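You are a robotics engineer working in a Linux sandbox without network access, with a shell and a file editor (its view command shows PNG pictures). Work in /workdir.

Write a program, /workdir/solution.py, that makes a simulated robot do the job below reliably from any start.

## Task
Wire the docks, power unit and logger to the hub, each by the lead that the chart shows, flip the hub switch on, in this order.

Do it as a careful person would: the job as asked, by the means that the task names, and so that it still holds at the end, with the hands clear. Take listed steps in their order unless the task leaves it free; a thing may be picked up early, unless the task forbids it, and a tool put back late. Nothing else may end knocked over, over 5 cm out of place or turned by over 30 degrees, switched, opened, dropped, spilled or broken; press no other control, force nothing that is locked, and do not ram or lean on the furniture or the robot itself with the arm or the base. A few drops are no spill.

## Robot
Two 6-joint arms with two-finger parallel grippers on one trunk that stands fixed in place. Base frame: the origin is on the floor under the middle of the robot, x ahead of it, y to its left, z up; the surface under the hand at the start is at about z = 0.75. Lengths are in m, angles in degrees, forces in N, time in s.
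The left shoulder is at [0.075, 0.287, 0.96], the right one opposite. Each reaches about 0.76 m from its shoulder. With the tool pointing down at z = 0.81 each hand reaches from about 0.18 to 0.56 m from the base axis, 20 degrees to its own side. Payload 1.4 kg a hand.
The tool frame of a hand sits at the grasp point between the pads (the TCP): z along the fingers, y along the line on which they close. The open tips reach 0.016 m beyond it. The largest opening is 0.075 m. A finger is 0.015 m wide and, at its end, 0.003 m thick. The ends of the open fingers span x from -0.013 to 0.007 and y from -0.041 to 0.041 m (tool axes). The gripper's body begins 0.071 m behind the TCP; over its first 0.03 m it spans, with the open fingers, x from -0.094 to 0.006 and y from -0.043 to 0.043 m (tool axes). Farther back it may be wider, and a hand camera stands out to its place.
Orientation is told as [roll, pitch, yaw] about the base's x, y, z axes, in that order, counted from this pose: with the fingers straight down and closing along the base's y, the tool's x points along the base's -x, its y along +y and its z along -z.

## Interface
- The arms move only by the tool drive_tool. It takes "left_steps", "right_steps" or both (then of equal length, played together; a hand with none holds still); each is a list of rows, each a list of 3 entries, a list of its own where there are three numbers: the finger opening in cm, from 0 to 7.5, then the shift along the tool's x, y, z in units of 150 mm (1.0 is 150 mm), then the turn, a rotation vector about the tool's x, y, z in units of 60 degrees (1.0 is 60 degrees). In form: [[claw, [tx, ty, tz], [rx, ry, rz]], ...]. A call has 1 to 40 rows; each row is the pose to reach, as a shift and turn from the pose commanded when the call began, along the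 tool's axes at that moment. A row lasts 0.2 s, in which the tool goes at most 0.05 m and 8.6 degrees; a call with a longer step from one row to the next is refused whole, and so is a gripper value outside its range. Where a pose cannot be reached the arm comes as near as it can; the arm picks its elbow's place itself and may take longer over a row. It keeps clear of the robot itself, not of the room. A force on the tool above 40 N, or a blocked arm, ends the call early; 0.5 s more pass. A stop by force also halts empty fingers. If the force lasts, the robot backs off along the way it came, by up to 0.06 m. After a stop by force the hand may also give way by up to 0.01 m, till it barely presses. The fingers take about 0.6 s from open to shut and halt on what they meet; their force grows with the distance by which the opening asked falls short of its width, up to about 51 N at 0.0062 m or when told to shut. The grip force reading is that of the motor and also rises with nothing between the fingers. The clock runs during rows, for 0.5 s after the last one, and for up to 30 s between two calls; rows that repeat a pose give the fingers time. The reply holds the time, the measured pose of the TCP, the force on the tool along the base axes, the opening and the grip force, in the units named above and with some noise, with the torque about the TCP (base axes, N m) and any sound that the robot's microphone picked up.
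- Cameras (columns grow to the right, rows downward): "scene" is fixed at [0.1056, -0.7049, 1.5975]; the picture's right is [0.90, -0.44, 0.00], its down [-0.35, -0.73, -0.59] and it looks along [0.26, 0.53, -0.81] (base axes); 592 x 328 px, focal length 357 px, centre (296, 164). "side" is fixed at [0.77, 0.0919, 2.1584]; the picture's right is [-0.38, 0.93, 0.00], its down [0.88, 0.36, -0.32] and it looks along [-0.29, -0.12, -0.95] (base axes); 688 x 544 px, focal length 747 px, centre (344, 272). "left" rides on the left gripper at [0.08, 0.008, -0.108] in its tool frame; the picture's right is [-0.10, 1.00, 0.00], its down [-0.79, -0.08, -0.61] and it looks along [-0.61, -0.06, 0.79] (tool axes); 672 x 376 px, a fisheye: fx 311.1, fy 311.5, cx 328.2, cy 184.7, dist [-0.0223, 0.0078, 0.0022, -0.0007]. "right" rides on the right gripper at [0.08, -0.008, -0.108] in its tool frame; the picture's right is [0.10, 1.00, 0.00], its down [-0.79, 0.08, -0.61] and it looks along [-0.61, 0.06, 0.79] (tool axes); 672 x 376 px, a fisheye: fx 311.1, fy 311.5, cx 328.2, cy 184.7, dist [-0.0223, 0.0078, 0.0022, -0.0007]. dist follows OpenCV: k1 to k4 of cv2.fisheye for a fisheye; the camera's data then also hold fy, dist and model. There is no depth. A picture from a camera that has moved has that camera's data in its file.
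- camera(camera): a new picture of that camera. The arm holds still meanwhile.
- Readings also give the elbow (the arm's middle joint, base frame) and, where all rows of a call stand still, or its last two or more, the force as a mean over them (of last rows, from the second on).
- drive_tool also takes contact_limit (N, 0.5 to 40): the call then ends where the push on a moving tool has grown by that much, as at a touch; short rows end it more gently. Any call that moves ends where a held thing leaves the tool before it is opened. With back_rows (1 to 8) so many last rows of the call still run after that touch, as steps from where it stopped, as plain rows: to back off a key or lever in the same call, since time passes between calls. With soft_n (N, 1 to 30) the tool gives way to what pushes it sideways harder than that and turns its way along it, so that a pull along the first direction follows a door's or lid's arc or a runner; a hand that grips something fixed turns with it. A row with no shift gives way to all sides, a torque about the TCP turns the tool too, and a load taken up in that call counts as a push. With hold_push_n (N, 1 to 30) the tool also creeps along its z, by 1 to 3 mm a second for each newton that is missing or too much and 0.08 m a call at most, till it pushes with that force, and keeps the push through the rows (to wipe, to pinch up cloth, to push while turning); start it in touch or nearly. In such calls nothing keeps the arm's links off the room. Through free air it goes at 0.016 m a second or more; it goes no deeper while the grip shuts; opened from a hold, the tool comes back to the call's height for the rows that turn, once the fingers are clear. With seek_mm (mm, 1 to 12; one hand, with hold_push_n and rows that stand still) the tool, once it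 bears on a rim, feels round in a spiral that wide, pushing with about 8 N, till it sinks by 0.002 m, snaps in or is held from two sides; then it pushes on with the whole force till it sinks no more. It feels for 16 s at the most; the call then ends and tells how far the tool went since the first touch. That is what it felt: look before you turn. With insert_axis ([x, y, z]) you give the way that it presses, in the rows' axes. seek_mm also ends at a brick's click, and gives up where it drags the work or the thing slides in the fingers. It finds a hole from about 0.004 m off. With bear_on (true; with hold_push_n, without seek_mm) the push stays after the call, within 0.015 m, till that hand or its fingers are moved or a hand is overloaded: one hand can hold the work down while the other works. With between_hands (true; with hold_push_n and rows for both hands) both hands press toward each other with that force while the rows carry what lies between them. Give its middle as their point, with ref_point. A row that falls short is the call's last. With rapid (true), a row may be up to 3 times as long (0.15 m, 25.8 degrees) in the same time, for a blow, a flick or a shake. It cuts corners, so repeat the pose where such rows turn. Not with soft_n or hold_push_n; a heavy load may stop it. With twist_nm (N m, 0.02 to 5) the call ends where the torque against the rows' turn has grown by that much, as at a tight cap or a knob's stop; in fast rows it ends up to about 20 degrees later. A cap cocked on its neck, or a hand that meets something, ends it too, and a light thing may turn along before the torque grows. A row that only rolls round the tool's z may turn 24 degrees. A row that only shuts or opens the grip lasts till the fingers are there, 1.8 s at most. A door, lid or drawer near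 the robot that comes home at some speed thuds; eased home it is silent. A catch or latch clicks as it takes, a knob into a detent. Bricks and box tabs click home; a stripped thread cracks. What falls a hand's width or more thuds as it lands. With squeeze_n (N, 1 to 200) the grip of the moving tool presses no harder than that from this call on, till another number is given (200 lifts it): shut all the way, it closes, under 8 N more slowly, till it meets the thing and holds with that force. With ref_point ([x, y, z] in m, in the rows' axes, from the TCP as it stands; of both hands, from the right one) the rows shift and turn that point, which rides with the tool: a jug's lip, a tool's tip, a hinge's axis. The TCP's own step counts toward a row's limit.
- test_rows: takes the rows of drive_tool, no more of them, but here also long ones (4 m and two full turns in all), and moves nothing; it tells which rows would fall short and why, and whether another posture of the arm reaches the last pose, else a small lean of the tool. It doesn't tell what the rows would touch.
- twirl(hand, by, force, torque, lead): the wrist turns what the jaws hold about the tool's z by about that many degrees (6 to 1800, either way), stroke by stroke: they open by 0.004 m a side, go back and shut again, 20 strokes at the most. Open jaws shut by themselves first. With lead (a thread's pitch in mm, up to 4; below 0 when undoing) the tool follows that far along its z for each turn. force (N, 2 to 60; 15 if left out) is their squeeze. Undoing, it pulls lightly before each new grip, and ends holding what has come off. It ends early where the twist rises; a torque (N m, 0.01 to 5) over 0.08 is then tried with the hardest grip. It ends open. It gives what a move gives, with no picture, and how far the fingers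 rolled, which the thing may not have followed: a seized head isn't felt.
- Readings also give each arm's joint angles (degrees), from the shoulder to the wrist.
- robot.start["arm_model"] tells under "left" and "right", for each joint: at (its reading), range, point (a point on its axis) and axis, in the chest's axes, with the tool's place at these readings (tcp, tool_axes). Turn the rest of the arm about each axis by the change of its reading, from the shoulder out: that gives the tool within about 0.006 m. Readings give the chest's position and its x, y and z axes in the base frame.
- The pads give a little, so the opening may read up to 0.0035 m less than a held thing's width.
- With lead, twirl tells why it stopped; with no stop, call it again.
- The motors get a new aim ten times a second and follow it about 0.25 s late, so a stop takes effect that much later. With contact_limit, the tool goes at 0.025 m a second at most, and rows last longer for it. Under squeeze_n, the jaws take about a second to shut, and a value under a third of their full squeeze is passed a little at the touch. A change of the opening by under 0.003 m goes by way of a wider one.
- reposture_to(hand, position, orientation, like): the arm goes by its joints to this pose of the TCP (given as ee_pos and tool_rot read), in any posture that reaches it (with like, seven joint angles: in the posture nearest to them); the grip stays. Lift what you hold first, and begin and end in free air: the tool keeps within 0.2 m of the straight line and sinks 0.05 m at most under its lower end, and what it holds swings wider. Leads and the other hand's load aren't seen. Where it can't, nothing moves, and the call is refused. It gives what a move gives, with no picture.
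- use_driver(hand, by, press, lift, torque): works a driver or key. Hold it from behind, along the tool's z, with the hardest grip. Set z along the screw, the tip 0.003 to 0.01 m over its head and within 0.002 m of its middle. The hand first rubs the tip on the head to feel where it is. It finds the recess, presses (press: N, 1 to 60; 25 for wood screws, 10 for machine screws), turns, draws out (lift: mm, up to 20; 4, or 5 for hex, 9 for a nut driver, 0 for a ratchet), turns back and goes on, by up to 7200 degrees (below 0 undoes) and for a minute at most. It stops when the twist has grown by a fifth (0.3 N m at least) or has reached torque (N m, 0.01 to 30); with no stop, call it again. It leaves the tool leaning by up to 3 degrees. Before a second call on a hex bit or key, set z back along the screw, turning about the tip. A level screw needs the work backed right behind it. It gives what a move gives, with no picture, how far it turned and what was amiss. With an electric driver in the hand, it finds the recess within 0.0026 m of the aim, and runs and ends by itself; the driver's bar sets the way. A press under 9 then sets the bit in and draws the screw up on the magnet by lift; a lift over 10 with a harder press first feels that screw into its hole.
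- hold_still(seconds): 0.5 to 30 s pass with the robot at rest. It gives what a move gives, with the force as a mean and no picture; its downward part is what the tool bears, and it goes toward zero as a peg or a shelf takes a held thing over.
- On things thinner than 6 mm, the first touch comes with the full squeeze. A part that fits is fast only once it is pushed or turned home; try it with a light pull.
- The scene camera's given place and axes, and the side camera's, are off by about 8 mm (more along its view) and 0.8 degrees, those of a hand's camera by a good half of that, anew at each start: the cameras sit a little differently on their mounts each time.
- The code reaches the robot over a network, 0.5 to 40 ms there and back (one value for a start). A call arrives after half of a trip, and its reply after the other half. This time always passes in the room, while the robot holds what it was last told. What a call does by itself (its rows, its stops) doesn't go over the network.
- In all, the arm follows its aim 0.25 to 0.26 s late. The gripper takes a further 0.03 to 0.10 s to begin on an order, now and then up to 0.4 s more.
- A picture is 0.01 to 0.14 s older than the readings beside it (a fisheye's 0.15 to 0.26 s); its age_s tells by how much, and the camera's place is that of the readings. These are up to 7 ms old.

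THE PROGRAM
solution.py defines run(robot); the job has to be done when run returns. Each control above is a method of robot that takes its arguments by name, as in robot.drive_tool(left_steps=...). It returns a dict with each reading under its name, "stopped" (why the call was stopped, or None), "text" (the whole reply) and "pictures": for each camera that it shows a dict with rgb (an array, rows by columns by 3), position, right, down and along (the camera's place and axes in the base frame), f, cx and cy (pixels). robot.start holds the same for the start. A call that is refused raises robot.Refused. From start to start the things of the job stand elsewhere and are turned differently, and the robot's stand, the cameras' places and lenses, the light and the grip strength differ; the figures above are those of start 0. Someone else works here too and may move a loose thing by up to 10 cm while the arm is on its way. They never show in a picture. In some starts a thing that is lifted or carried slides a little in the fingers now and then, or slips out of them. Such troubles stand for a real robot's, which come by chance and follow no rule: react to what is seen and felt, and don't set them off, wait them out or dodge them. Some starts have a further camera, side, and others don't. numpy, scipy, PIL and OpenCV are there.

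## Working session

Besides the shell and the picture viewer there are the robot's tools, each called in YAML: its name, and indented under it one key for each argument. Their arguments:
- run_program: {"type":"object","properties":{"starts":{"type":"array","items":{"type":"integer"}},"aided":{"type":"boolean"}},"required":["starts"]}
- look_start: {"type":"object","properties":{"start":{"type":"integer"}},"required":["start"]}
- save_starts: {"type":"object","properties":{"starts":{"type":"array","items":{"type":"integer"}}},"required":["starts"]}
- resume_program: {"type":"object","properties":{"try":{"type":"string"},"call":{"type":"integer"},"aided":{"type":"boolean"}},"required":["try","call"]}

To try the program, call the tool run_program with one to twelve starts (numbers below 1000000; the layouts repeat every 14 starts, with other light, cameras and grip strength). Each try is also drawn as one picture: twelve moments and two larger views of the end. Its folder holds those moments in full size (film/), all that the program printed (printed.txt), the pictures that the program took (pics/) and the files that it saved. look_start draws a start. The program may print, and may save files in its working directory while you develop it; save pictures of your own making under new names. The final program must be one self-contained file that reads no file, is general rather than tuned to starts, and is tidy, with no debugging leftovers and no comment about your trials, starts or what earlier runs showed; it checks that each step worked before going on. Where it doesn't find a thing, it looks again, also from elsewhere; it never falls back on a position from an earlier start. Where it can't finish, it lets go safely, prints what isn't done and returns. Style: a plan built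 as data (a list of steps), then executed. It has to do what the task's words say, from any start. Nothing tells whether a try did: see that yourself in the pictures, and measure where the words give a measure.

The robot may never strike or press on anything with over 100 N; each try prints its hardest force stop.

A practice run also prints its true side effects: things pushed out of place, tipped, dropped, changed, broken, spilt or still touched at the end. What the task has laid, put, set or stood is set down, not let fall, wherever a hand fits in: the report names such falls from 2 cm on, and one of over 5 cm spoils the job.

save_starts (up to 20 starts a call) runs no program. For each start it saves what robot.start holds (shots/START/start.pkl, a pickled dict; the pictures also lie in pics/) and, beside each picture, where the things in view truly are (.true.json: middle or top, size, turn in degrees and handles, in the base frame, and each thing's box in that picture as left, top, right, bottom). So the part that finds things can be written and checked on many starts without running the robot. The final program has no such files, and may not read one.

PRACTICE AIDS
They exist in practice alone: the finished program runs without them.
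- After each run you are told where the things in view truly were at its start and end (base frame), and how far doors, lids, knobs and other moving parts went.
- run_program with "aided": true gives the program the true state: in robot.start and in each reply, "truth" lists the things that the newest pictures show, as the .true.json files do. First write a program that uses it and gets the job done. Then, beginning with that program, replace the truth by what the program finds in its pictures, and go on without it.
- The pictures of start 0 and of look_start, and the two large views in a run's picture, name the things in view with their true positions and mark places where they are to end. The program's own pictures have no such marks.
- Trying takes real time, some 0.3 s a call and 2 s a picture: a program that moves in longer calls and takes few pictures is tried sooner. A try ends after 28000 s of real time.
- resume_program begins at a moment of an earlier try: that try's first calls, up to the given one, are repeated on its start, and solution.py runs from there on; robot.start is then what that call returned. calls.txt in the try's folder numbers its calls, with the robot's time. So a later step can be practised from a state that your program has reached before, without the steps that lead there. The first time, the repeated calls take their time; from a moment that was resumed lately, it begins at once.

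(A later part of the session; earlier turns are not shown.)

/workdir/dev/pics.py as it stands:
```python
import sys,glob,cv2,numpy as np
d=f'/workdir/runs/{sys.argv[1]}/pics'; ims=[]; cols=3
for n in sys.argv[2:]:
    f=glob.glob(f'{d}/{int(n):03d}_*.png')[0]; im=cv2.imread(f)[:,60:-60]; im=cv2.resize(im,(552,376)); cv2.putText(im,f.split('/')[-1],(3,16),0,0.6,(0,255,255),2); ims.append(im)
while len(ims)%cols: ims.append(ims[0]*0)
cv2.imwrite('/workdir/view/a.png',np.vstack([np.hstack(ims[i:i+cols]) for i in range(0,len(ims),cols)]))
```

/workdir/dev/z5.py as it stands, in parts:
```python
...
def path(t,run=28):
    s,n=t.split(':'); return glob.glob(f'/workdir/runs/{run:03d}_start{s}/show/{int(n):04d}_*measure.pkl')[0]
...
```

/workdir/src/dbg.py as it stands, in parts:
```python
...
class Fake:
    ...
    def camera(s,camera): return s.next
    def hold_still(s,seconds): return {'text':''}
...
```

```bash
cd /workdir; sed -n 420,836p src/g_job.py
```

```text
        arm.slide(leaving)
        if arm.nearness(arm.model.joints(leaving.backed(0.1))) > 1:
            arm.other.rest()
        arm.back_off()

    def note_obstacles(self):
        rig, plugs = self.rig, self.seated.values()
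        boxes = [[*seat.p[:2] - load.plug.size / 2, 0, *seat.p[:2] + load.plug.size / 2, seat.p[2] - CORD_END[2]]
                 for load, seat in plugs]
        rig.boxes = np.vstack([FIXTURES, *boxes])
        rig.paints = FIXTURE_PAINT + [[load.colour] for load, _ in plugs]
        rig.cords = np.vstack([NOWHERE, *self.arches.values()])
        rig.spans = np.array([rig.spans[0]] + [[seat @ CORD_END for load, seat in plugs if load.colour == colour]
                                               for colour in self.arches])

    def forget(self, socket):
        """Notes that this socket is empty again."""
        print(f"The socket '{socket}' is empty again.")
        self.arches.pop(self.seated.pop(socket)[0].colour, None)
        self.note_obstacles()

    def take_seated(self, socket):
        """Grips the plug in this socket so that it can be pressed home. Returns the arm, or None if it is not felt.

        A dock's plug may lean. Fingers that open wide and close on its narrow sides set it upright.
        """
        (load, seat), grips = self.seated[socket], self.planner.grips
        widths, play = grip_gap(load.plug, grips), PLAY + 0.014 * (load.plug is USB_C)
        handicap = weakness(load.plug, grips) + 20 * (load.plug is USB_C) * (widths < load.plug.size[0])
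        costs = {arm: self.planner.seating(arm, load.plug, seat, grips, play - 0.004) + handicap
                 for arm in self.arms.values()}
        arm = min(costs, key=lambda arm: costs[arm].min())
        if not np.isfinite(costs[arm].min()):
            raise Trouble(f"no hand can take the plug in '{socket}'")
        grip = grips[np.unravel_index(costs[arm].argmin(), costs[arm].shape)]
        tool, width = seat @ grip, float(grip_gap(load.plug, grip))
        note('unplug', socket, arm.hand, round(costs[arm].min(), 1), tool.z.round(2), tool.y.round(2))  #D
        arm.other.rest()
        arm.opening = width + play
        arm.travel(tool.backed(STAND_OFF))
        arm.failures.append((arm.model.joints(tool), 25))
        show('take', [View(arm.look(), load.colour, seat.p)], load.plug, seat, seat)  #D
        arm.look()
        arm.settle(tool.backed(0.025), 0.0012, tries=3)
        arm.settle(tool, 0.001, 0.5, tries=2)
        gap = arm.grip(0, rows=4)
        note('gap in socket', mm(gap), arm.reading('grasp_force'))  #D
        if gap + PAD_GIVE < width - 0.001 or arm.reading("grasp_force") < 20:
            self.release(arm)
            return None
        pinched(load.plug, grip.inv(), gap)
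        arm.failures.pop()
        return arm

    def unplug(self, socket):
        """Takes a plug out of its socket again, and returns it as a load."""
        (seated, seat), arm, pops = self.seated[socket], self.take_seated(socket), self.rig.pops
        load = Load(self.rig, seated.colour, seated.plug, [socket])
        if arm:
            tool = arm.model.tool(arm.aim_q - arm.sag)
            arm.drive([arm.pressing(tool.shifted(height * Z), PAD, force * Z) + arm.sag
                       for height, force in ((0.001, 3), (0.003, 6), (0.006, 8), (0.012, 8), (0.025, 6), (0.04, 0))])
            glance(self.rig, 'unplugged')  #D
            if self.rig.pops == pops and arm.gap < 0.002:
                raise Trouble(f"the fingers slid off the plug in '{socket}'")
            self.rig.pops = max(self.rig.pops - 1, pops)
        self.forget(socket)
        load.spot, load.far = seat.p * [1, 1, 0], seated.far
        if arm:
            load.pose, arm.load = pinched(load.plug, tool.inv() @ seat, arm.gap)[0], load
            self.lay_out(arm)
        return load

    def lay_out(self, arm):
        """Lifts the lead until it hangs free of the others, and lets its far end down in the open."""
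        load, socket = arm.load, SOCKETS[arm.load.socket]
        aside = np.sqrt(0.24 ** 2 - (socket[0] + 0.14) ** 2)
        far = min((np.array([-0.14, socket[1] + side * aside, 0]) for side in (1, -1)),
                  key=lambda far: norm(far - load.far) + (abs(far[1]) > 0.33))
        turns = Rotation.random(4000, random_state=RANDOM).as_matrix()
        plugs = Pose(far + 0.33 * Z + 0.06 * turns[..., 2], turns)
        tools = plugs @ load.pose.inv()
        lowered = tools.shifted(-0.06 * Z)
        costs = (self.planner.hold_cost(arm, tools) + cramp(arm.model.room(lowered))
                 + 3 * np.maximum(-plugs.z[:, 2], 0) + 2 * tools.z[:, 2] - 2 * plugs.z @ unit(socket - far)
                 + 0.005 * np.abs(arm.model.joints(tools) - arm.q).max(-1))
        note('lay out', mm(load.far), mm(far), round(costs.min(), 1), plugs.z[costs.argmin()].round(2))  #D
        if np.isfinite(costs.min()):
            arm.other.rest()
            arm.travel(tools[costs.argmin()])
            self.rig.call("hold_still", seconds=1.5)
            glance(self.rig, 'hanging')  #D
            load.far, load.twist = far, 0.0
            arm.slide(lowered[costs.argmin()])

    def lay_down(self, arm):
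        """Sets the plug down in front of the hub, so that a loose lead lies straight and far from the table's edge."""
        load, count = arm.load, 3000
        tools = Pose(RANDOM.uniform([-0.17, -0.3, 0], [-0.09, 0.3, 0], (count, 3)),
                     tool_axes(RANDOM.uniform(-180, 180, count), RANDOM.uniform(-35, 50, count)))
        lowest = (tools @ load.pose @ load.plug.corners)[..., 2].min(1)
        tools = above_table(tools.shifted((0.007 - lowest)[:, None] * Z), arm.gap + PLAY)
        plugs = tools @ load.pose
        costs = (self.planner.hold_cost_near(arm, tools, arm.gap + PLAY) + load.strain(plugs.shifted(0.04 * Z))
                 + 3 * np.abs(plugs.z[:, 2]) + 2 * dot(plugs.z, unit(load.far - plugs.p))
                 + 5 * norm(tools.p - arm.pose.p))
        if not load.fast:
            tails = plugs @ (-CORD * Z)
            astray = norm(np.maximum(np.abs(tails[:, :2] + [0.12, 0]) - [0.04, 0.42], 0))
            costs += 5 * norm(tails - load.far) + 60 * astray
        tool = tools[costs.argmin()]
        note('lay down', desc(plugs[costs.argmin()]), round(costs.min(), 1))  #D
        if not np.isfinite(costs.min()):
            raise Trouble(f"there is no place to set the {load.colour} plug down")
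        arm.other.rest()
        arm.travel(tool.backed(STAND_OFF))
        arm.slide(tool)
        arm.load = None
        arm.grip(arm.gap + PLAY)
        arm.slide(tool.backed(STAND_OFF))

    def get_clear(self):
        """After trouble: opens the empty hands, and takes both away from what they are near."""
        for arm in sorted(self.arms.values(), key=lambda arm: arm.load is not None):
            if arm.load and arm.grip(0) < 0.001:
                arm.load = None
            if not arm.load and arm.opening < 0.005:
                arm.grip(min(max(arm.gap + PLAY, 0.02), OPEN))
            with suppress(Trouble):
                arm.bend_elbow()
            ways = [arm.pose.backed(0.05), arm.pose.shifted(0.04 * Z), arm.pose.backed(0.02)][bool(arm.load):]
            for way in ways if arm.nearness(arm.q) > 3 else []:
                with suppress(Trouble):
                    if arm.model.room(way) > 1:
                        arm.slide(way)
                        break

    def empty_hands(self):
        """Sets down what a hand holds."""
        for _ in range(3):
            self.get_clear()
            with suppress(Trouble):
                return self.holder and self.lay_down(self.holder)

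    def advance(self, arm, setbacks):
        """Takes the plug in hand one move nearer to its socket, or sets it down if it sits badly."""
        load = arm.load
        fits = load.plug.misfit(arm.gap).min() < 0.0018 and load.moves < 9 and setbacks < 4
        load.moves += 1
        if fits and load.suspect:
            load.suspect, load.doubt, sights = False, 2, []
            self.watch(arm, sights)
            self.measure(arm, sights)
        move = fits and self.planner.plan(load, arm.pose @ load.pose, arm)
        if not move:
            self.lay_down(arm)
        elif move["passes"]:
            self.hand_over(arm, move["passes"][0])
        else:
            self.insert(arm, move["seat"])

    def plug_in(self, load, leniency):
        """Brings one end of a lead into its socket, trying again after trouble."""
        setbacks = picks = searches = 0
        while load.socket not in self.seated:
            if setbacks > 7 or not self.holder and (picks == 5 or searches > (not load.fast)):
                raise Trouble(f"the {load.colour} plug did not get into '{load.socket}'")
            try:
                if self.holder:
                    self.advance(self.holder, setbacks)
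                    continue
                setbacks, picks = 0, picks + 1
                self.pick(load, leniency + 0.05 * searches)
                if not load.fast:
                    self.lay_out(self.holder)
            except SETBACKS as trouble:
                print(f"Setback: {trouble}.")
                note('TROUBLE', why())  #D
                glance(self.rig, 'trouble')  #D
                self.get_clear()
                setbacks, searches = setbacks + 1, searches + isinstance(trouble, Lost)

    def views_of(self, socket, distance, liking):
        """Yields views of the plug in this socket from two sides; each is taken only when it is asked for."""
        (load, seat), seen = self.seated[socket], []
        points = seat.p + np.outer([0.004, 0.014, 0.024], Z)

        def plainly(sights):
            return 4 * self.in_plain_view(load.colour, points, sights) + liking(sights) - 3 * staleness(sights, seen)

        for _ in range(2):
            picture = self.look_at(points[1], distance, plainly)
            seen.append(points[1] - picture.pose.p)
            note('view', socket, unit(seen[-1]).round(2), round(norm(seen[-1]), 2), picture.quality)  #D
            yield View(picture, load.colour, points[1] - 0.02 * unit(seen[-1]))

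    def sureness(self, socket):
        """How well a plug is seen in this socket: above zero it seems to be there."""
        (load, seat), sharpness = self.seated[socket], []
        for view in self.views_of(socket, 0.22, lambda sights: -5 * np.maximum(-sights[:, 2] - 0.6, 0)):
            sharpness.append(view.agreement(load.plug, seat)[1])
            note('seated?', socket, np.round(sharpness, 2), np.round(view.agreement(load.plug, seat)[0], 2))  #D
            show('sure', [view], load.plug, seat, seat)  #D
            if sharpness[-1] > 0.6:
                break
        return np.mean(sharpness) - (0.37 if load.colour == "white" else 0.45)

    def leans(self, socket):
        """Whether the plug in this socket is clearly seen to be bent over."""
        (load, seat), angles, scores = self.seated[socket], np.arange(-28, 29, 4), 0
        poses = seat.turned(about(Y, angles), load.plug.tip).shifted(np.outer(np.abs(angles), 0.00012 * Z))
        shifts = 0.5 * np.stack(np.meshgrid(range(-3, 4), range(-3, 4)), -1).reshape(-1, 1, 2)
        for view in self.views_of(socket, 0.25, along_the_row):
            scores += np.array([view.score(load.plug, Pose.join([pose] * len(shifts)), shifts).max() for pose in poses])
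            evidence = scores[np.abs(angles) > 10].max() - scores[np.abs(angles) < 6].max()
            note('lean', socket, angles[scores.argmax()], round(evidence, 1), scores.round())  #D
            show('lean', [view], load.plug, poses[scores.argmax()], seat)  #D
            if evidence < -4:
                break
        return evidence > 4

    def press_home(self, socket):
        """Grips the plug in this socket and presses it. One that is gone or loose explains a pop."""
        arm = self.take_seated(socket)
        if arm:
            tool = arm.model.tool(arm.aim_q - arm.sag)
            said = arm.drive([arm.pressing(tool.shifted(-0.00025 * force * Z), PAD, -force * Z) + arm.sag
                              for force in (3, 6, 10, 13, 13)], pressing=True)
            note('pressed', tw(arm.pose.minus(tool)), mm(arm.gap), arm.reading('force'))  #D
            self.rig.pops = max(self.rig.pops - ("snap" in said), 0)
            print(f"The plug in '{socket}'", "was loose and is home again." if "snap" in said else "is firm.")
            self.release(arm)
        elif self.rig.pops:
            self.rig.pops -= 1
            self.forget(socket)

    def check_plugs(self):
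        """Accounts for the plugs that were heard to come out, by trying those ill seen, small, or near the noise."""
        sureness = {socket: (self.sureness(socket) - 0.1 * (load.plug is USB_C)
                             + 0.8 * min(norm(seat.p - self.rig.popped_at), 0.25))
                    for socket, (load, seat) in self.seated.items() if self.rig.pops}
        note('sureness', {s: round(v, 2) for s, v in sureness.items()}) if sureness else 0  #D
        for socket in sorted(sureness, key=sureness.get)[:self.rig.pops + 5]:
            try:
                if self.rig.pops:
                    self.press_home(socket)
            except SETBACKS:
                note('TROUBLE', why())  #D
                self.get_clear()
                if self.rig.pops and self.sureness(socket) < -0.03:
                    self.rig.pops -= 1
                    self.forget(socket)
        self.rig.pops = 0

    def next_load(self, undone, failures):
        """The plug to see to next. After every second failure that is the lead's other one, even if it is seated."""
        ends = [end for end in undone if end[0] == undone[0][0]]
        colour, plug, _ = ends[failures % len(ends)]
        load = Load(self.rig, colour, plug, [socket for _, kind, socket in ends if kind is plug])
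        for socket, (mate, seat) in self.seated.items():
            if mate.colour == colour and failures % 2:
                return self.unplug(socket)
            if mate.colour == colour:
                load.spot = (SOCKETS[load.socket] if mate.fast else mate.far) * [1, 1, 0]
                load.far, load.fast = seat @ CORD_END, True
        return load

    def wire(self, colour, *ends):
        """Joins two sockets by a lead."""
        self.ends += [(colour, plug, socket) for plug, socket in ends]
        self.mend()

    def mend(self):
        """Puts in every plug that is due and is not in its socket, including those that come out meanwhile."""
        failures = 0
        for _ in range(16):
            try:
                self.check_plugs()
                undone = [end for end in self.ends if end[2] not in self.seated]
                if not undone:
                    return
                note('-----', *[getattr(a, 'name', a) for a in undone[0]], failures > 0)  #D
                self.plug_in(self.next_load(undone, failures), 0.04 * (failures > 1))
                failures = 0
                for arm in self.arms.values():
                    arm.failures.clear()
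                save_state(self)  #D
            except SETBACKS:
                note('STUCK', why())  #D
                failures += 1
                self.empty_hands()
                if self.holder or failures > 5:
                    raise
        raise Trouble("plugs keep coming out")

    def straighten(self):
        """Sets the docks' plugs upright: their thin ends let a hand or a lead bend them over without a sound."""
        for socket in [name + " dock" for name in DOCK_Y]:
            for _ in range(3):
                try:
                    if not self.leans(socket):
                        break
                    print(f"The plug in '{socket}' leans.")
                    self.press_home(socket)
                except SETBACKS:
                    note('TROUBLE', why())  #D
                    self.get_clear()
                self.mend()

    def find_knob(self, seen):
        """The middle of the top of the switch's knob. seen lists the lines of sight along which it was hidden."""
        target = KNOB_ON - KNOB_TRAVEL / 2
        picture = self.look_at(target, 0.2, lambda sights: 4 * sights @ [0.5, 0, -0.85] - 3 * staleness(sights, seen))
        spots = KNOB_ON + 0.001 * np.array([[x, y, 0] for x in range(-19, 7) for y in range(-4, 5)])
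        inside = RANDOM.uniform([-0.0065, -0.007, -0.013], [0.0065, 0.007, 0], (400, 3))
        match = picture.sample(picture.project(spots[:, None] + inside), picture.likeness("orange")).mean(1)
        note('knob', mm(spots[match.argmax()]), match.max().round(2), picture.quality)  #D
        if match.max() < max(0.45 - 0.06 * len(seen), 0.2):
            seen.append(target - picture.pose.p)
            raise Trouble("the switch was not seen")
        return spots[match.argmax()]

    def slide_knob(self, knob, way, force):
        """Takes the knob between two fingers and slides it this far along x."""
        turns = tool_axes(RANDOM.uniform(-12, 12, 300), RANDOM.uniform(25, 50, 300))
        tools, opening = Pose(knob + 0.001 * Z - turns @ PAD, turns), KNOB[4] - KNOB[1] + 0.01
        costs = {arm: self.planner.hold_cost_near(arm, tools, opening) + np.abs(tools.y[:, 0]) * 20
                 + arm.crowding(arm.model.joints(tools.shifted(way * X))) for arm in self.arms.values()}
        arm = min(costs, key=lambda arm: costs[arm].min())
        tool = tools[costs[arm].argmin()]
        note('slide', arm.hand, costs[arm].min().round(1), tool.z.round(2))  #D
        if not np.isfinite(costs[arm].min()):
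            raise Trouble("no hand can get at the switch")
        arm.other.rest()
        arm.opening = opening
        arm.travel(tool.backed(STAND_OFF))
        arm.settle(tool.backed(0.02), 0.0015, tries=3)
        arm.settle(tool, 0.0015, 0.5, tries=2)
        if arm.grip(0) < 0.008:
            raise Trouble("the fingers missed the switch")
        ahead = np.sign(way) * X
        stroke = way * X + 0.002 * ahead
        arm.drive([arm.pressing(tool.shifted(share * stroke), PAD, share ** 0.5 * force * ahead) + arm.sag
                   for share in (0.1, 0.25, 0.4, 0.55, 0.7, 0.85, 1, 1)], pressing=True)
        note('slid', mm(arm.gap), tw(arm.pose.minus(tool)), arm.reading('force'))  #D
        glance(self.rig, 'switch')  #D
        self.release(arm)

    def set_switch(self, goal):
        """Slides the knob until it is seen at this end of its travel."""
        slides, seen = 0, []
        for _ in range(10):
            try:
                knob = self.find_knob(seen)
                way = goal[0] - knob[0]
                if way * np.sign(goal[0] - KNOB_ON[0] + KNOB_TRAVEL[0] / 2) < (0.0018 if slides < 2 else 0.0035):
                    return
                slides += 1
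                self.slide_knob(knob, way, min(2 + 2 * slides, 12))
            except SETBACKS:
                note('TROUBLE', why())  #D
                self.get_clear()
        raise Trouble("the switch could not be set")

    def switch_on(self):
        """Ends with the switch on and the hands clear. If that pulls a plug out, it is put back with the switch off."""
        for _ in range(3):
            self.withdraw()
            self.mend()
            self.set_switch(KNOB_ON)
            self.withdraw()
            if not self.rig.pops:
                return
            self.set_switch(KNOB_ON - KNOB_TRAVEL)
        raise Trouble("plugs keep coming out")

    def withdraw(self):
        """Takes both hands, empty, out of the way."""
        self.empty_hands()
        for arm in [*self.arms.values()] * 3:
            with suppress(Trouble):
                arm.rest()

    def let_go_safely(self):
        """Ends a job that cannot be finished: sets down or lets go of what is held, and withdraws."""
        with suppress(*SETBACKS):
            self.empty_hands()
            if self.holder:
                self.holder.grip(OPEN / 2)
                self.holder.load = None
            self.withdraw()


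PLAN = [
    ("calibrate",),
    ("wire", "yellow", (USB_A, "2"), (USB_C, "yellow dock")),
    ("wire", "green", (USB_A, "3"), (USB_C, "green dock")),
    ("wire", "red", (USB_A, "1"), (USB_C, "red dock")),
    ("wire", "blue", (USB_A, "4"), (USB_C, "blue dock")),
    ("wire", "black", (BARREL, "POWER"), (BARREL, "power unit")),
    ("wire", "white", (USB_B, "DATA"), (USB_B, "logger")),
    ("straighten",),
    ("switch_on",),
]


def run(robot):
    job = Job(robot)
    for index, (step, *arguments) in enumerate(PLAN):
        try:
            getattr(job, step)(*arguments)
        except Exception as trouble:
            job.let_go_safely()
            print(f"Stopped: {trouble}. Not done:", ", ".join(" ".join(left[:2]) for left in PLAN[index:]))
            print("Sockets still empty:", ", ".join(socket for socket in SOCKETS if socket not in job.seated) or "none")
            return
    print("All six leads snapped in at both ends, and the switch is on.")
```

```bash
cd /workdir/runs/059_start120; sed -n 260,420p calls.txt | awk '{printf "%s:%s:%s ", $1,$2,substr($4,1,4)} END{print ""}'; grep -n hold calls.txt | head; ls pics/*.png | sed 's/pics\///' | sort -n | head -110 | tr '\n' ' '
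```

```text
260:313.7:test 261:318.4:driv 262:318.4:test 263:319.1:driv 264:319.2:test 265:321.5:driv 266:321.7:test 267:326.4:driv 268:326.4:came 269:326.5:came 270:328.6:test 271:330.0:driv 272:330.9:driv 273:331.5:test 274:332.2:driv 275:332.3:test 276:336.0:driv 277:336.1:test 278:338.1:driv 279:338.1:test 280:340.4:driv 281:340.6:test 282:344.7:driv 283:344.7:came 284:344.9:came 285:347.6:test 286:349.6:driv 287:349.6:test 288:351.5:driv 289:351.5:test 290:353.4:driv 291:353.5:test 292:355.4:driv 293:355.4:test 294:357.3:driv 295:357.4:test 296:358.3:driv 297:358.3:test 298:359.2:driv 299:359.2:test 300:360.6:driv 301:361.5:driv 302:361.5:test 303:362.6:driv 304:362.6:test 305:364.6:driv 306:364.7:test 307:365.6:driv 308:365.7:test 309:369.8:driv 310:369.9:test 311:371.9:driv 312:371.9:came 313:372.2:test 314:373.2:driv 315:373.3:test 316:377.2:driv 317:377.2:came 318:377.5:test 319:378.4:driv 320:378.5:test 321:382.0:driv 322:382.1:test 323:385.8:driv 324:385.8:came 325:386.1:test 326:387.1:driv 327:387.2:test 328:390.7:driv 329:390.9:test 330:394.8:driv 331:394.8:came 332:394.9:test 333:397.5:driv 334:397.5:test 335:399.6:driv 336:399.6:test 337:401.7:driv 338:401.8:test 339:403.9:driv 340:403.9:test 341:405.8:driv 342:407.4:driv 343:407.4:test 344:408.3:driv 345:409.4:driv 346:409.4:test 347:410.4:driv 348:410.4:test 349:412.0:driv 350:412.2:test 351:416.1:driv 352:416.2:test 353:420.1:driv 354:420.1:came 355:420.3:test 356:422.8:driv 357:422.9:test 358:425.0:driv 359:425.0:test 360:427.1:driv 361:428.6:driv 362:428.7:test 363:429.6:driv 364:430.7:driv 365:430.7:test 366:431.8:driv 367:432.0:test 368:435.7:driv 369:435.7:came 370:436.3:test 371:441.0:driv 372:441.0:test 373:441.9:driv 374:442.0:test 375:444.3:driv 376:444.3:came 377:447.6:test 378:451.6:driv 379:451.6:came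 380:452.7:test 381:455.0:driv 382:455.0:came 383:457.1:test 384:461.4:driv 385:461.4:came 386:463.6:test 387:466.3:driv 388:466.3:came 389:468.3:test 390:470.8:driv 391:470.8:came 392:472.8:test 393:477.5:driv 394:477.6:test 395:478.5:driv 396:478.6:test 397:481.3:driv 398:481.3:came 399:481.7:test 400:484.2:driv 401:484.2:came 402:485.4:test 403:489.1:driv 404:489.2:test 405:491.8:driv 406:491.8:came 407:495.6:test 408:498.1:driv 409:498.1:came 410:500.8:test 411:502.9:driv 412:503.0:test 413:505.2:driv 414:505.2:came 415:505.4:test 416:509.2:driv 417:509.2:came 418:509.5:test 419:513.4:driv 420:513.4:came 
85:85 113.0 s hold_still
986:986 1391.1 s hold_still
1054:1054 1473.0 s hold_still
000_left.png 000_right.png 000_scene.png 000_side.png 008_left.png 012_left.png 016_left.png 019_left.png 023_left.png 026_left.png 030_left.png 034_left.png 037_left.png 043_right.png 047_right.png 050_right.png 054_right.png 058_right.png 061_right.png 065_right.png 069_right.png 072_right.png 079_right.png 083_right.png 089_right.png 114_right.png 115_left.png 125_left.png 126_right.png 141_left.png 142_right.png 170_right.png 176_right.png 184_right.png 205_right.png 206_left.png 226_right.png 227_left.png 232_right.png 233_left.png 251_right.png 254_right.png 259_right.png 277_right.png 278_left.png 291_left.png 292_right.png 304_left.png 305_right.png 320_left.png 321_right.png 351_left.png 356_left.png 363_right.png 371_left.png 395_right.png 411_right.png 418_left.png 421_left.png 424_left.png 428_left.png 431_left.png 434_left.png 441_right.png 444_right.png 450_left.png 453_left.png 458_right.png 461_right.png 464_right.png 470_left.png 473_left.png 476_left.png 479_left.png 484_right.png 487_right.png 493_left.png 496_left.png 499_left.png 515_left.png 518_left.png 523_left.png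 528_left.png 532_left.png 535_left.png 540_left.png 545_left.png 548_left.png 553_left.png 569_left.png 572_left.png 575_left.png 580_left.png 598_left.png 601_left.png 606_left.png 614_right.png 619_right.png 624_left.png 627_left.png 630_left.png 633_left.png 638_left.png 641_left.png 645_left.png 648_left.png 651_left.png 654_left.png 659_right.png 664_left.png 
```

View /workdir/runs/059_start120/film.png

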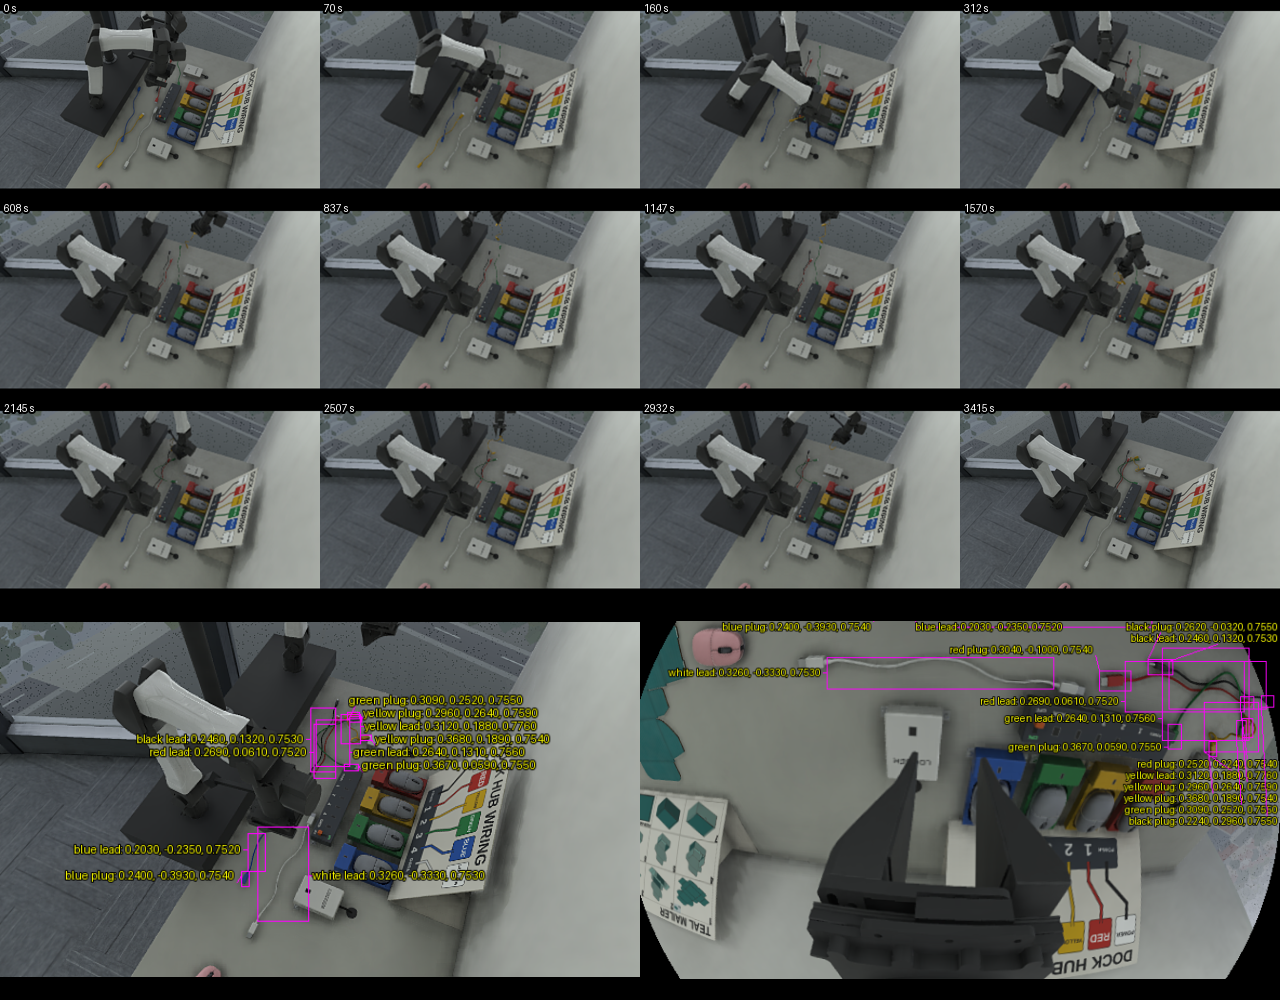

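```bash
cd /workdir/runs/059_start120; python3 - <<'E'
import glob,os
c=[l.split() for l in open('calls.txt')]
cams=[(int(x[0]),x[1]) for x in c if x[-1]=='camera']
p=sorted([os.path.basename(f) for f in glob.glob('pics/*.png') if not os.path.basename(f).startswith('000')],key=lambda f:int(f.split('_')[0]))
print(len(cams),len(p))
for a,b in list(zip(cams,p))[18:62]: print(a,b)
E
cd /workdir/dev; python3 pics.py 059_start120 254 259 277 278 291 292 304 305 320 321 351 356
```

```text
461 461
(65, '85.5') 079_right.png
(68, '89.1') 083_right.png
(73, '98.3') 089_right.png
(94, '125.0') 114_right.png
(95, '125.1') 115_left.png
(104, '134.8') 125_left.png
(105, '134.9') 126_right.png
(118, '151.3') 141_left.png
(119, '151.5') 142_right.png
(145, '177.9') 170_right.png
(150, '186.6') 176_right.png
(157, '198.3') 184_right.png
(176, '218.3') 205_right.png
(177, '218.4') 206_left.png
(195, '237.9') 226_right.png
(196, '238.1') 227_left.png
(201, '242.8') 232_right.png
(202, '242.9') 233_left.png
(218, '265.3') 251_right.png
(221, '269.6') 254_right.png
(226, '277.9') 259_right.png
(242, '297.1') 277_right.png
(243, '297.2') 278_left.png
(256, '310.9') 291_left.png
(257, '311.0') 292_right.png
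(268, '326.4') 304_left.png
(269, '326.5') 305_right.png
(283, '344.7') 320_left.png
(284, '344.9') 321_right.png
(312, '371.9') 351_left.png
(317, '377.2') 356_left.png
(324, '385.8') 363_right.png
(331, '394.8') 371_left.png
(354, '420.1') 395_right.png
(369, '435.7') 411_right.png
(376, '444.3') 418_left.png
(379, '451.6') 421_left.png
(382, '455.0') 424_left.png
(385, '461.4') 428_left.png
(388, '466.3') 431_left.png
(391, '470.8') 434_left.png
(398, '481.3') 441_right.png
(401, '484.2') 444_right.png
(406, '491.8') 450_left.png
```

View /workdir/view/a.png

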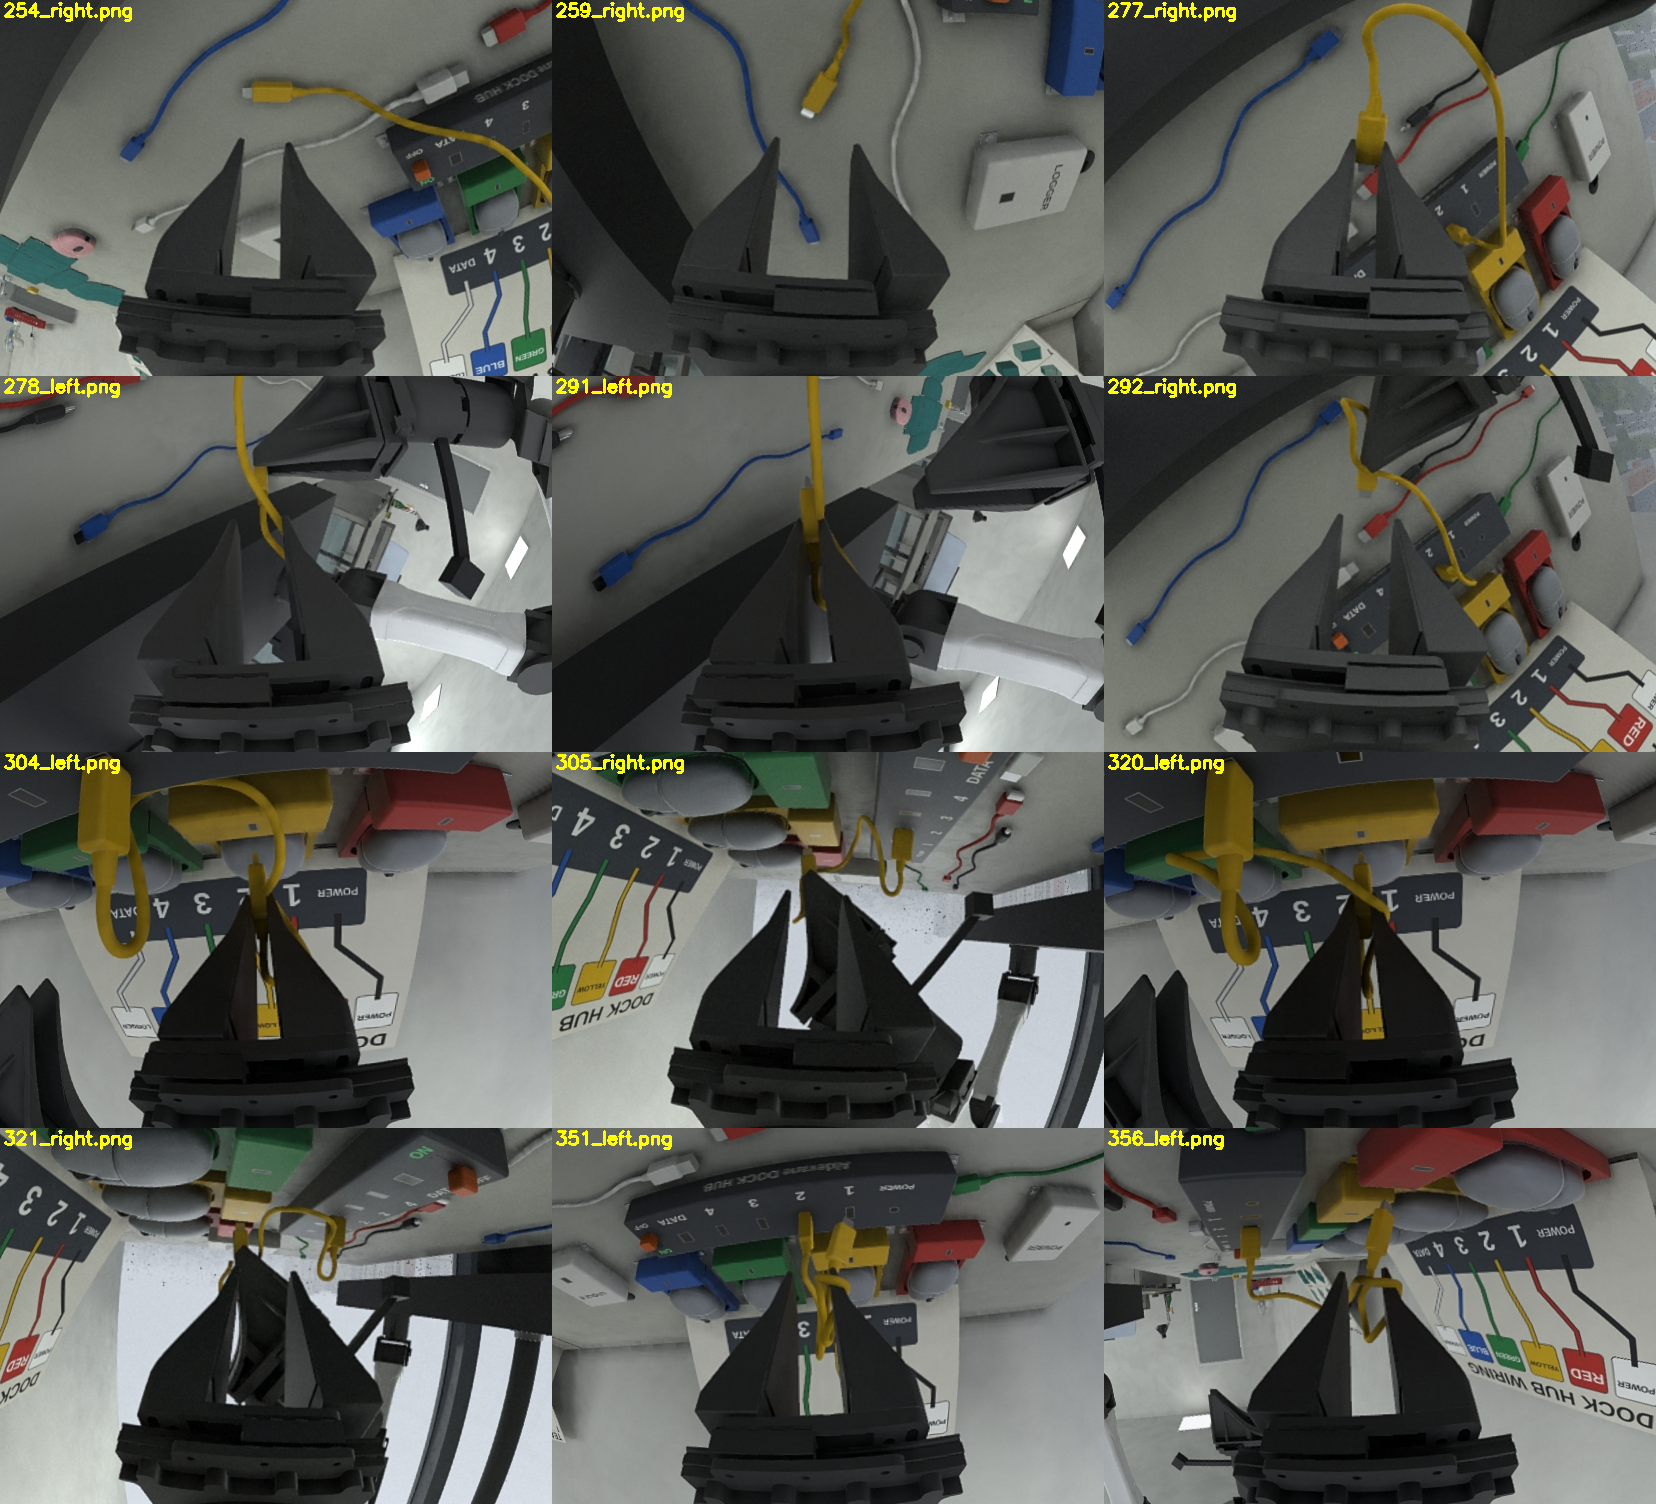

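```bash
cd /workdir; cat > solution.py <<'E'
def run(robot):
    for k, v in robot.start.items():
        if k not in ("pictures", "truth", "arm_model"):
            print(k, v)
    for name in ("scene", "side", "left", "right"):
        try:
            robot.camera(camera=name)
        except robot.Refused as e:
            print(name, e)
    print(robot.hold_still(seconds=0.5)["text"])
E
cat runs/059_start120/pics/304_left.json; echo; cat runs/059_start120/pics/305_right.json; echo; cat runs/059_start120/pics/320_left.json
```

```text
{"position": [0.322, -0.0318, 0.8283], "right": [0.0788, 0.9878, 0.1345], "down": [-0.0423, -0.1315, 0.9904], "along": [0.996, -0.0837, 0.0314], "f": 311.1, "cx": 328.2, "cy": 184.7, "fy": 311.5, "dist": [-0.0223, 0.0078, 0.0022, -0.0007], "model": "fisheye", "age_s": 0.203}
{"position": [0.4154, -0.3017, 0.8598], "right": [-0.9841, 0.1459, -0.1015], "down": [-0.108, -0.038, 0.9935], "along": [0.1411, 0.9886, 0.0532], "f": 311.1, "cx": 328.2, "cy": 184.7, "fy": 311.5, "dist": [-0.0223, 0.0078, 0.0022, -0.0007], "model": "fisheye", "age_s": 0.175}
{"position": [0.3181, -0.0402, 0.8292], "right": [0.0326, 0.9864, 0.1609], "down": [-0.0186, -0.1605, 0.9869], "along": [0.9993, -0.0352, 0.0131], "f": 311.1, "cx": 328.2, "cy": 184.7, "fy": 311.5, "dist": [-0.0223, 0.0078, 0.0022, -0.0007], "model": "fisheye", "age_s": 0.214}
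```

resume_program:
  try: "059_start120"
  call: 271

```text
start 120: the program ran to its end; ended at 331 s after 5 calls; force stops 1, the hardest at 300 N; side effects: ww yellow lead b is still touched; ww yellow lead is still touched; picture: runs/060_start120/film.png
truly, at the start (base frame, m): red lead middle [0.29, 0.063, 0.752]; red plug middle [0.308, -0.1, 0.754], turned -173.0 degrees; red plug middle [0.271, 0.226, 0.754], turned 6.0 degrees; yellow lead middle [0.236, -0.393, 0.752]; yellow plug middle [0.272, -0.232, 0.754], turned -12.0 degrees; yellow plug middle [0.202, -0.553, 0.754], turned 168.0 degrees; green lead middle [0.333, 0.218, 0.752]; green plug middle [0.387, 0.063, 0.754], turned -161.0 degrees; green plug middle [0.281, 0.373, 0.754], turned 19.0 degrees; blue lead middle [0.209, -0.232, 0.753]; blue plug middle [0.177, -0.071, 0.754], turned 11.0 degrees; blue plug middle [0.241, -0.393, 0.755], turned -168.0 degrees; black lead middle [0.261, 0.131, 0.753]; black plug middle [0.282, -0.033, 0.755], turned -175.0 degrees; black plug middle [0.234, 0.294, 0.755], turned 10.0 degrees; white lead middle [0.325, -0.333, 0.753]
truly, at the end (base frame, m): red lead middle [0.29, 0.063, 0.752]; red plug middle [0.308, -0.1, 0.754], turned -173.0 degrees; red plug middle [0.271, 0.226, 0.754], turned 6.0 degrees; yellow lead middle [0.442, -0.047, 0.813]; yellow plug middle [0.389, -0.073, 0.792], turned -1.0 degrees; yellow plug middle [0.466, -0.01, 0.803], turned 5.0 degrees; green lead middle [0.333, 0.218, 0.752]; green plug middle [0.387, 0.063, 0.754], turned -161.0 degrees; green plug middle [0.281, 0.373, 0.754], turned 19.0 degrees; blue lead middle [0.212, -0.231, 0.752]; blue plug middle [0.177, -0.071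, 0.754], turned 11.0 degrees; blue plug middle [0.24, -0.393, 0.754], turned -174.0 degrees; black lead middle [0.261, 0.131, 0.753]; black plug middle [0.282, -0.033, 0.755], turned -175.0 degrees; black plug middle [0.234, 0.294, 0.755], turned 10.0 degrees; white lead middle [0.326, -0.333, 0.753]
eft_grasp_force: 55.1
left_joint angles: [50.7, 43.8, 0.0, 93.0, 12.2, 138.3, 35.1]
left_elbow: [0.1878, 0.1431, 1.151]
right_ee_pos: [0.4349, -0.1683, 0.8644]
right_tool_rot: [-1.9, -55.5, 79.9]
right_force: [-0.6, -0.6, -0.7]
right_moment: [0.0, -0.01, -0.01]
right_finger_gap: 0.0248
right_grasp_force: 0.1
right_joint angles: [3.6, 21.0, 0.0, 117.2, 19.8, 37.6, -64.3]
right_elbow: [0.175, -0.293, 1.2058]
left joints allow a turn about the tool's z of: [30.0, -80.0]
chest position: [-0.0, 0.0001, 0.9599]
chest axes: [[1.0, 0.0, 0.0], [0.0, 1.0, 0.0], [0.0, 0.0, 1.0]]
stops so far: 1, the hardest at 300 N
stopped in row 5 (left hand): the force on the tool passed its limit at 300 N (the readings are from after the stop); the commanded pose is now the measured one
clock 330.0
left_ee_pos [0.452, -0.0099, 0.8202]
left_tool_rot [21.7, -52.1, -12.2]
left_force [-1.7, 2.7, 0.0]
left_moment [0.0, -0.34, -0.04]
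left_finger_gap 0.0068
left_grasp_force 55.1
left_joint angles [50.7, 43.8, 0.0, 93.0, 12.2, 138.3, 35.1]
left_elbow [0.1878, 0.1431, 1.151]
right_ee_pos [0.4349, -0.1683, 0.8644]
right_tool_rot [-1.9, -55.5, 79.9]
right_force [-0.6, -0.6, -0.7]
right_moment [0.0, -0.01, -0.01]
right_finger_gap 0.0248
right_grasp_force 0.1
right_joint angles [3.6, 21.0, 0.0, 117.2, 19.8, 37.6, -64.3]
right_elbow [0.175, -0.293, 1.2058]
left joints allow a turn about the tool's z of [30.0, -80.0]
chest position [-0.0, 0.0001, 0.9599]
chest axes [[1.0, 0.0, 0.0], [0.0, 1.0, 0.0], [0.0, 0.0, 1.0]]
stops so far 1, the hardest at 300 N
stopped in row 5 (left hand) the force on the tool passed its limit at 300 N (the readings are from after the stop); the commanded pose is now the measured one
clock: 331.1
left_ee_pos: [0.4551, -0.0157, 0.8228]
left_tool_rot: [19.2, -53.2, -10.3]
left_force: [-0.2, -1.2, 0.9]
left_mean force: [0.45, 0.07, -0.24]
left_moment: [0.06, -0.32, -0.08]
left_finger_gap: 0.0068
left_grasp_force: 55.3
left_joint angles: [50.7, 43.7, 0.0, 92.8, 10.8, 137.8, 35.3]
left_elbow: [0.1878, 0.1431, 1.151]
right_ee_pos: [0.4349, -0.1683, 0.8643]
right_tool_rot: [-1.9, -55.5, 79.9]
right_force: [-0.3, -0.3, 0.1]
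right_mean force: [-0.72, 0.17, -0.09]
right_moment: [0.0, 0.03, 0.0]
right_finger_gap: 0.0248
right_grasp_force: 0.0
right_joint angles: [3.6, 21.1, 0.0, 117.2, 19.8, 37.6, -64.3]
right_elbow: [0.175, -0.293, 1.2058]
chest position: [-0.0, 0.0001, 0.9599]
chest axes: [[1.0, 0.0, 0.0], [0.0, 1.0, 0.0], [0.0, 0.0, 1.0]]
stops so far: 1, the hardest at 300 N
```

```bash
cd /workdir; cp bak/final_4.py solution.py; ls runs | tail -3
```

```text
059_start119
059_start120
060_start120
```

```bash
cd /workdir/runs/060_start120; head -14 printed.txt | cut -c1-300; ls pics film; python3 - <<'E'
import cv2,glob,numpy as np
fs=sorted(glob.glob('pics/*.png'))
print(fs)
def g(n): return cv2.imread([f for f in fs if n in f][-1])
a=g('scene')[40:260,200:480]; a=cv2.resize(a,None,fx=3,fy=3,interpolation=cv2.INTER_CUBIC)
b=g('side'); h,w=b.shape[:2]; b=cv2.resize(b[h//2-110:h//2+110,w//2-170:w//2+110],None,fx=3,fy=3,interpolation=cv2.INTER_CUBIC)
c=cv2.resize(g('left'),(840,470)); d=cv2.resize(g('right'),(840,470))
cv2.imwrite('/workdir/view/a.png',np.vstack([np.hstack([a,b]),np.hstack([c,d])]))
E
```

```text
stopped stopped in row 5 (left hand): the force on the tool passed its limit at 300 N (the readings are from after the stop); the commanded pose is now the measured one
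text clock: 330.0
left_ee_pos: [0.452, -0.0099, 0.8202]
left_tool_rot: [21.7, -52.1, -12.2]
left_force: [-1.7, 2.7, 0.0]
left_moment: [0.0, -0.34, -0.04]
left_finger_gap: 0.0068
left_grasp_force: 55.1
left_joint angles: [50.7, 43.8, 0.0, 93.0, 12.2, 138.3, 35.1]
left_elbow: [0.1878, 0.1431, 1.151]
right_ee_pos: [0.4349, -0.1683, 0.8644]
right_tool_rot: [-1.9, -55.5, 79.9]
right_force: [-0.6, -0.6, -0.7]
right_moment: [0.0, -0.01, -0.01]
film:
00_0s.png
01_25s.png
02_42s.png
03_64s.png
04_83s.png
05_107s.png
06_131s.png
07_170s.png
08_202s.png
09_251s.png
10_296s.png
11_331s.png

pics:
310_scene.json
310_scene.png
311_side.json
311_side.png
312_left.json
312_left.png
313_right.json
313_right.png
['pics/310_scene.png', 'pics/311_side.png', 'pics/312_left.png', 'pics/313_right.png']
```

View /workdir/view/a.png

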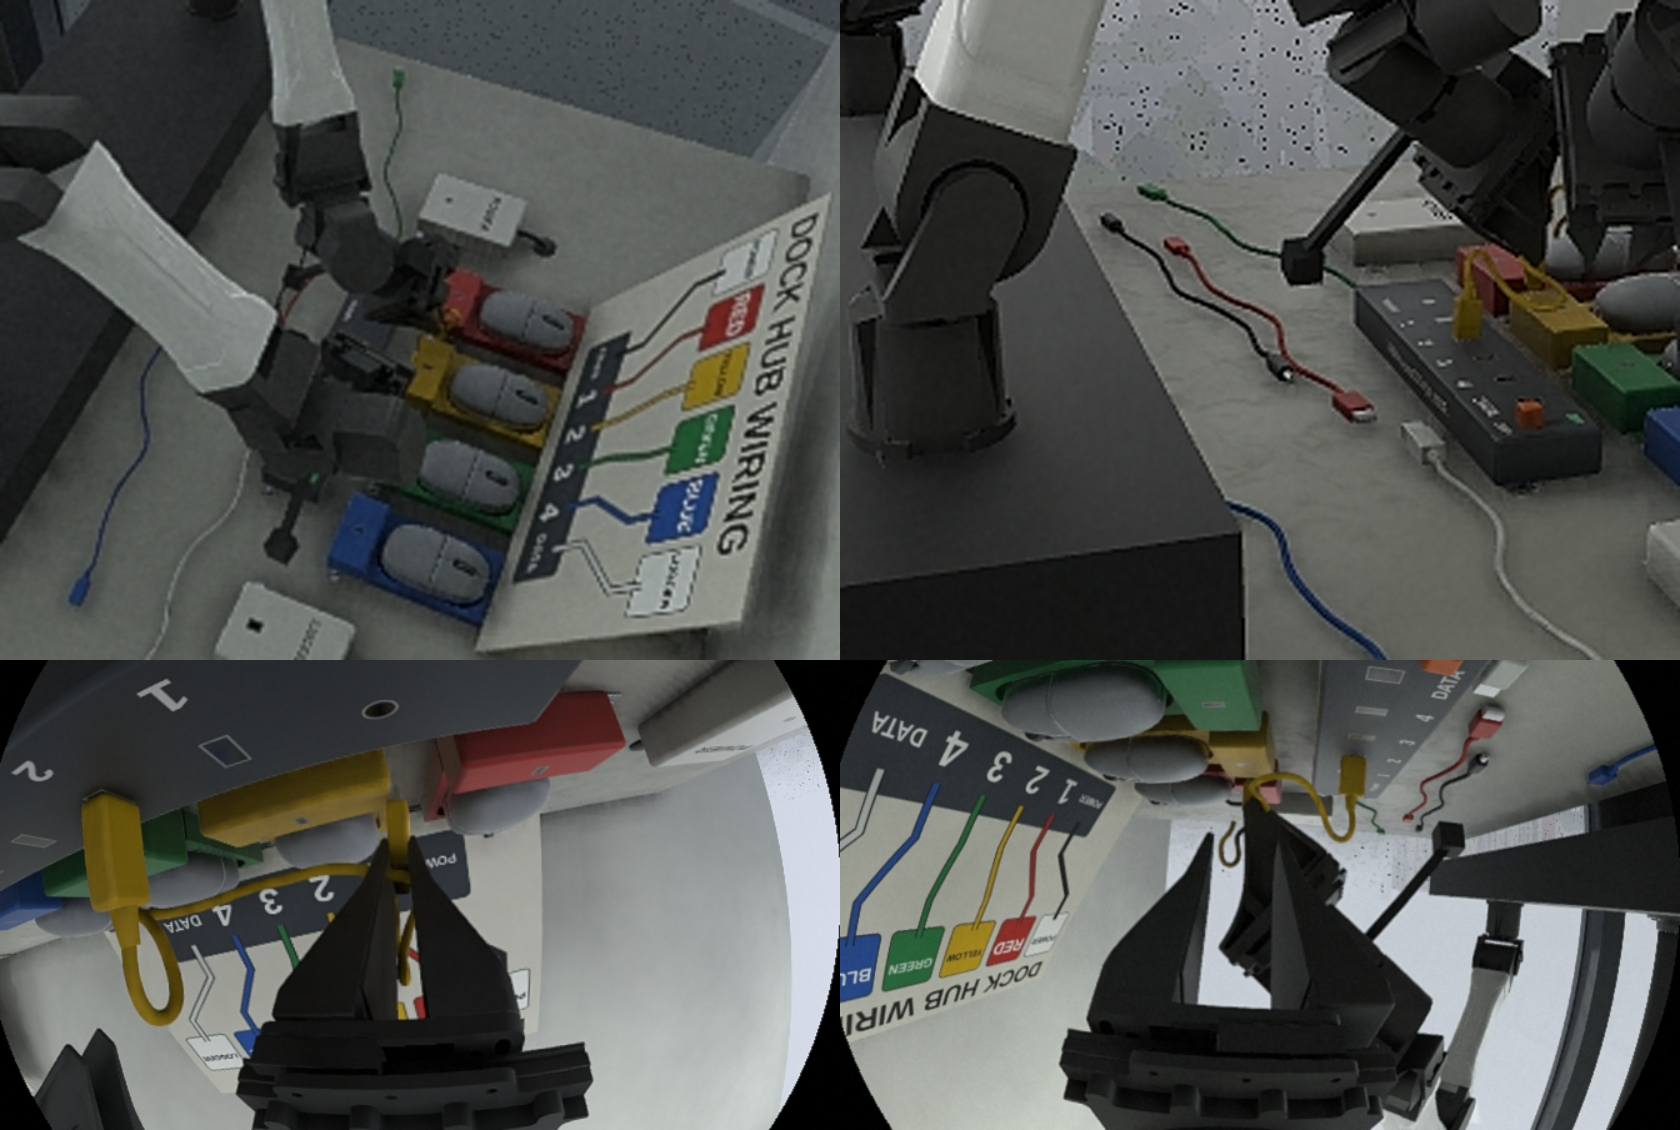

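```bash
cd /workdir/dev; python3 pics.py 059_start120 371 395 411 418 428 450 479 499 553 580 606 664
```

```text
(no output)
```

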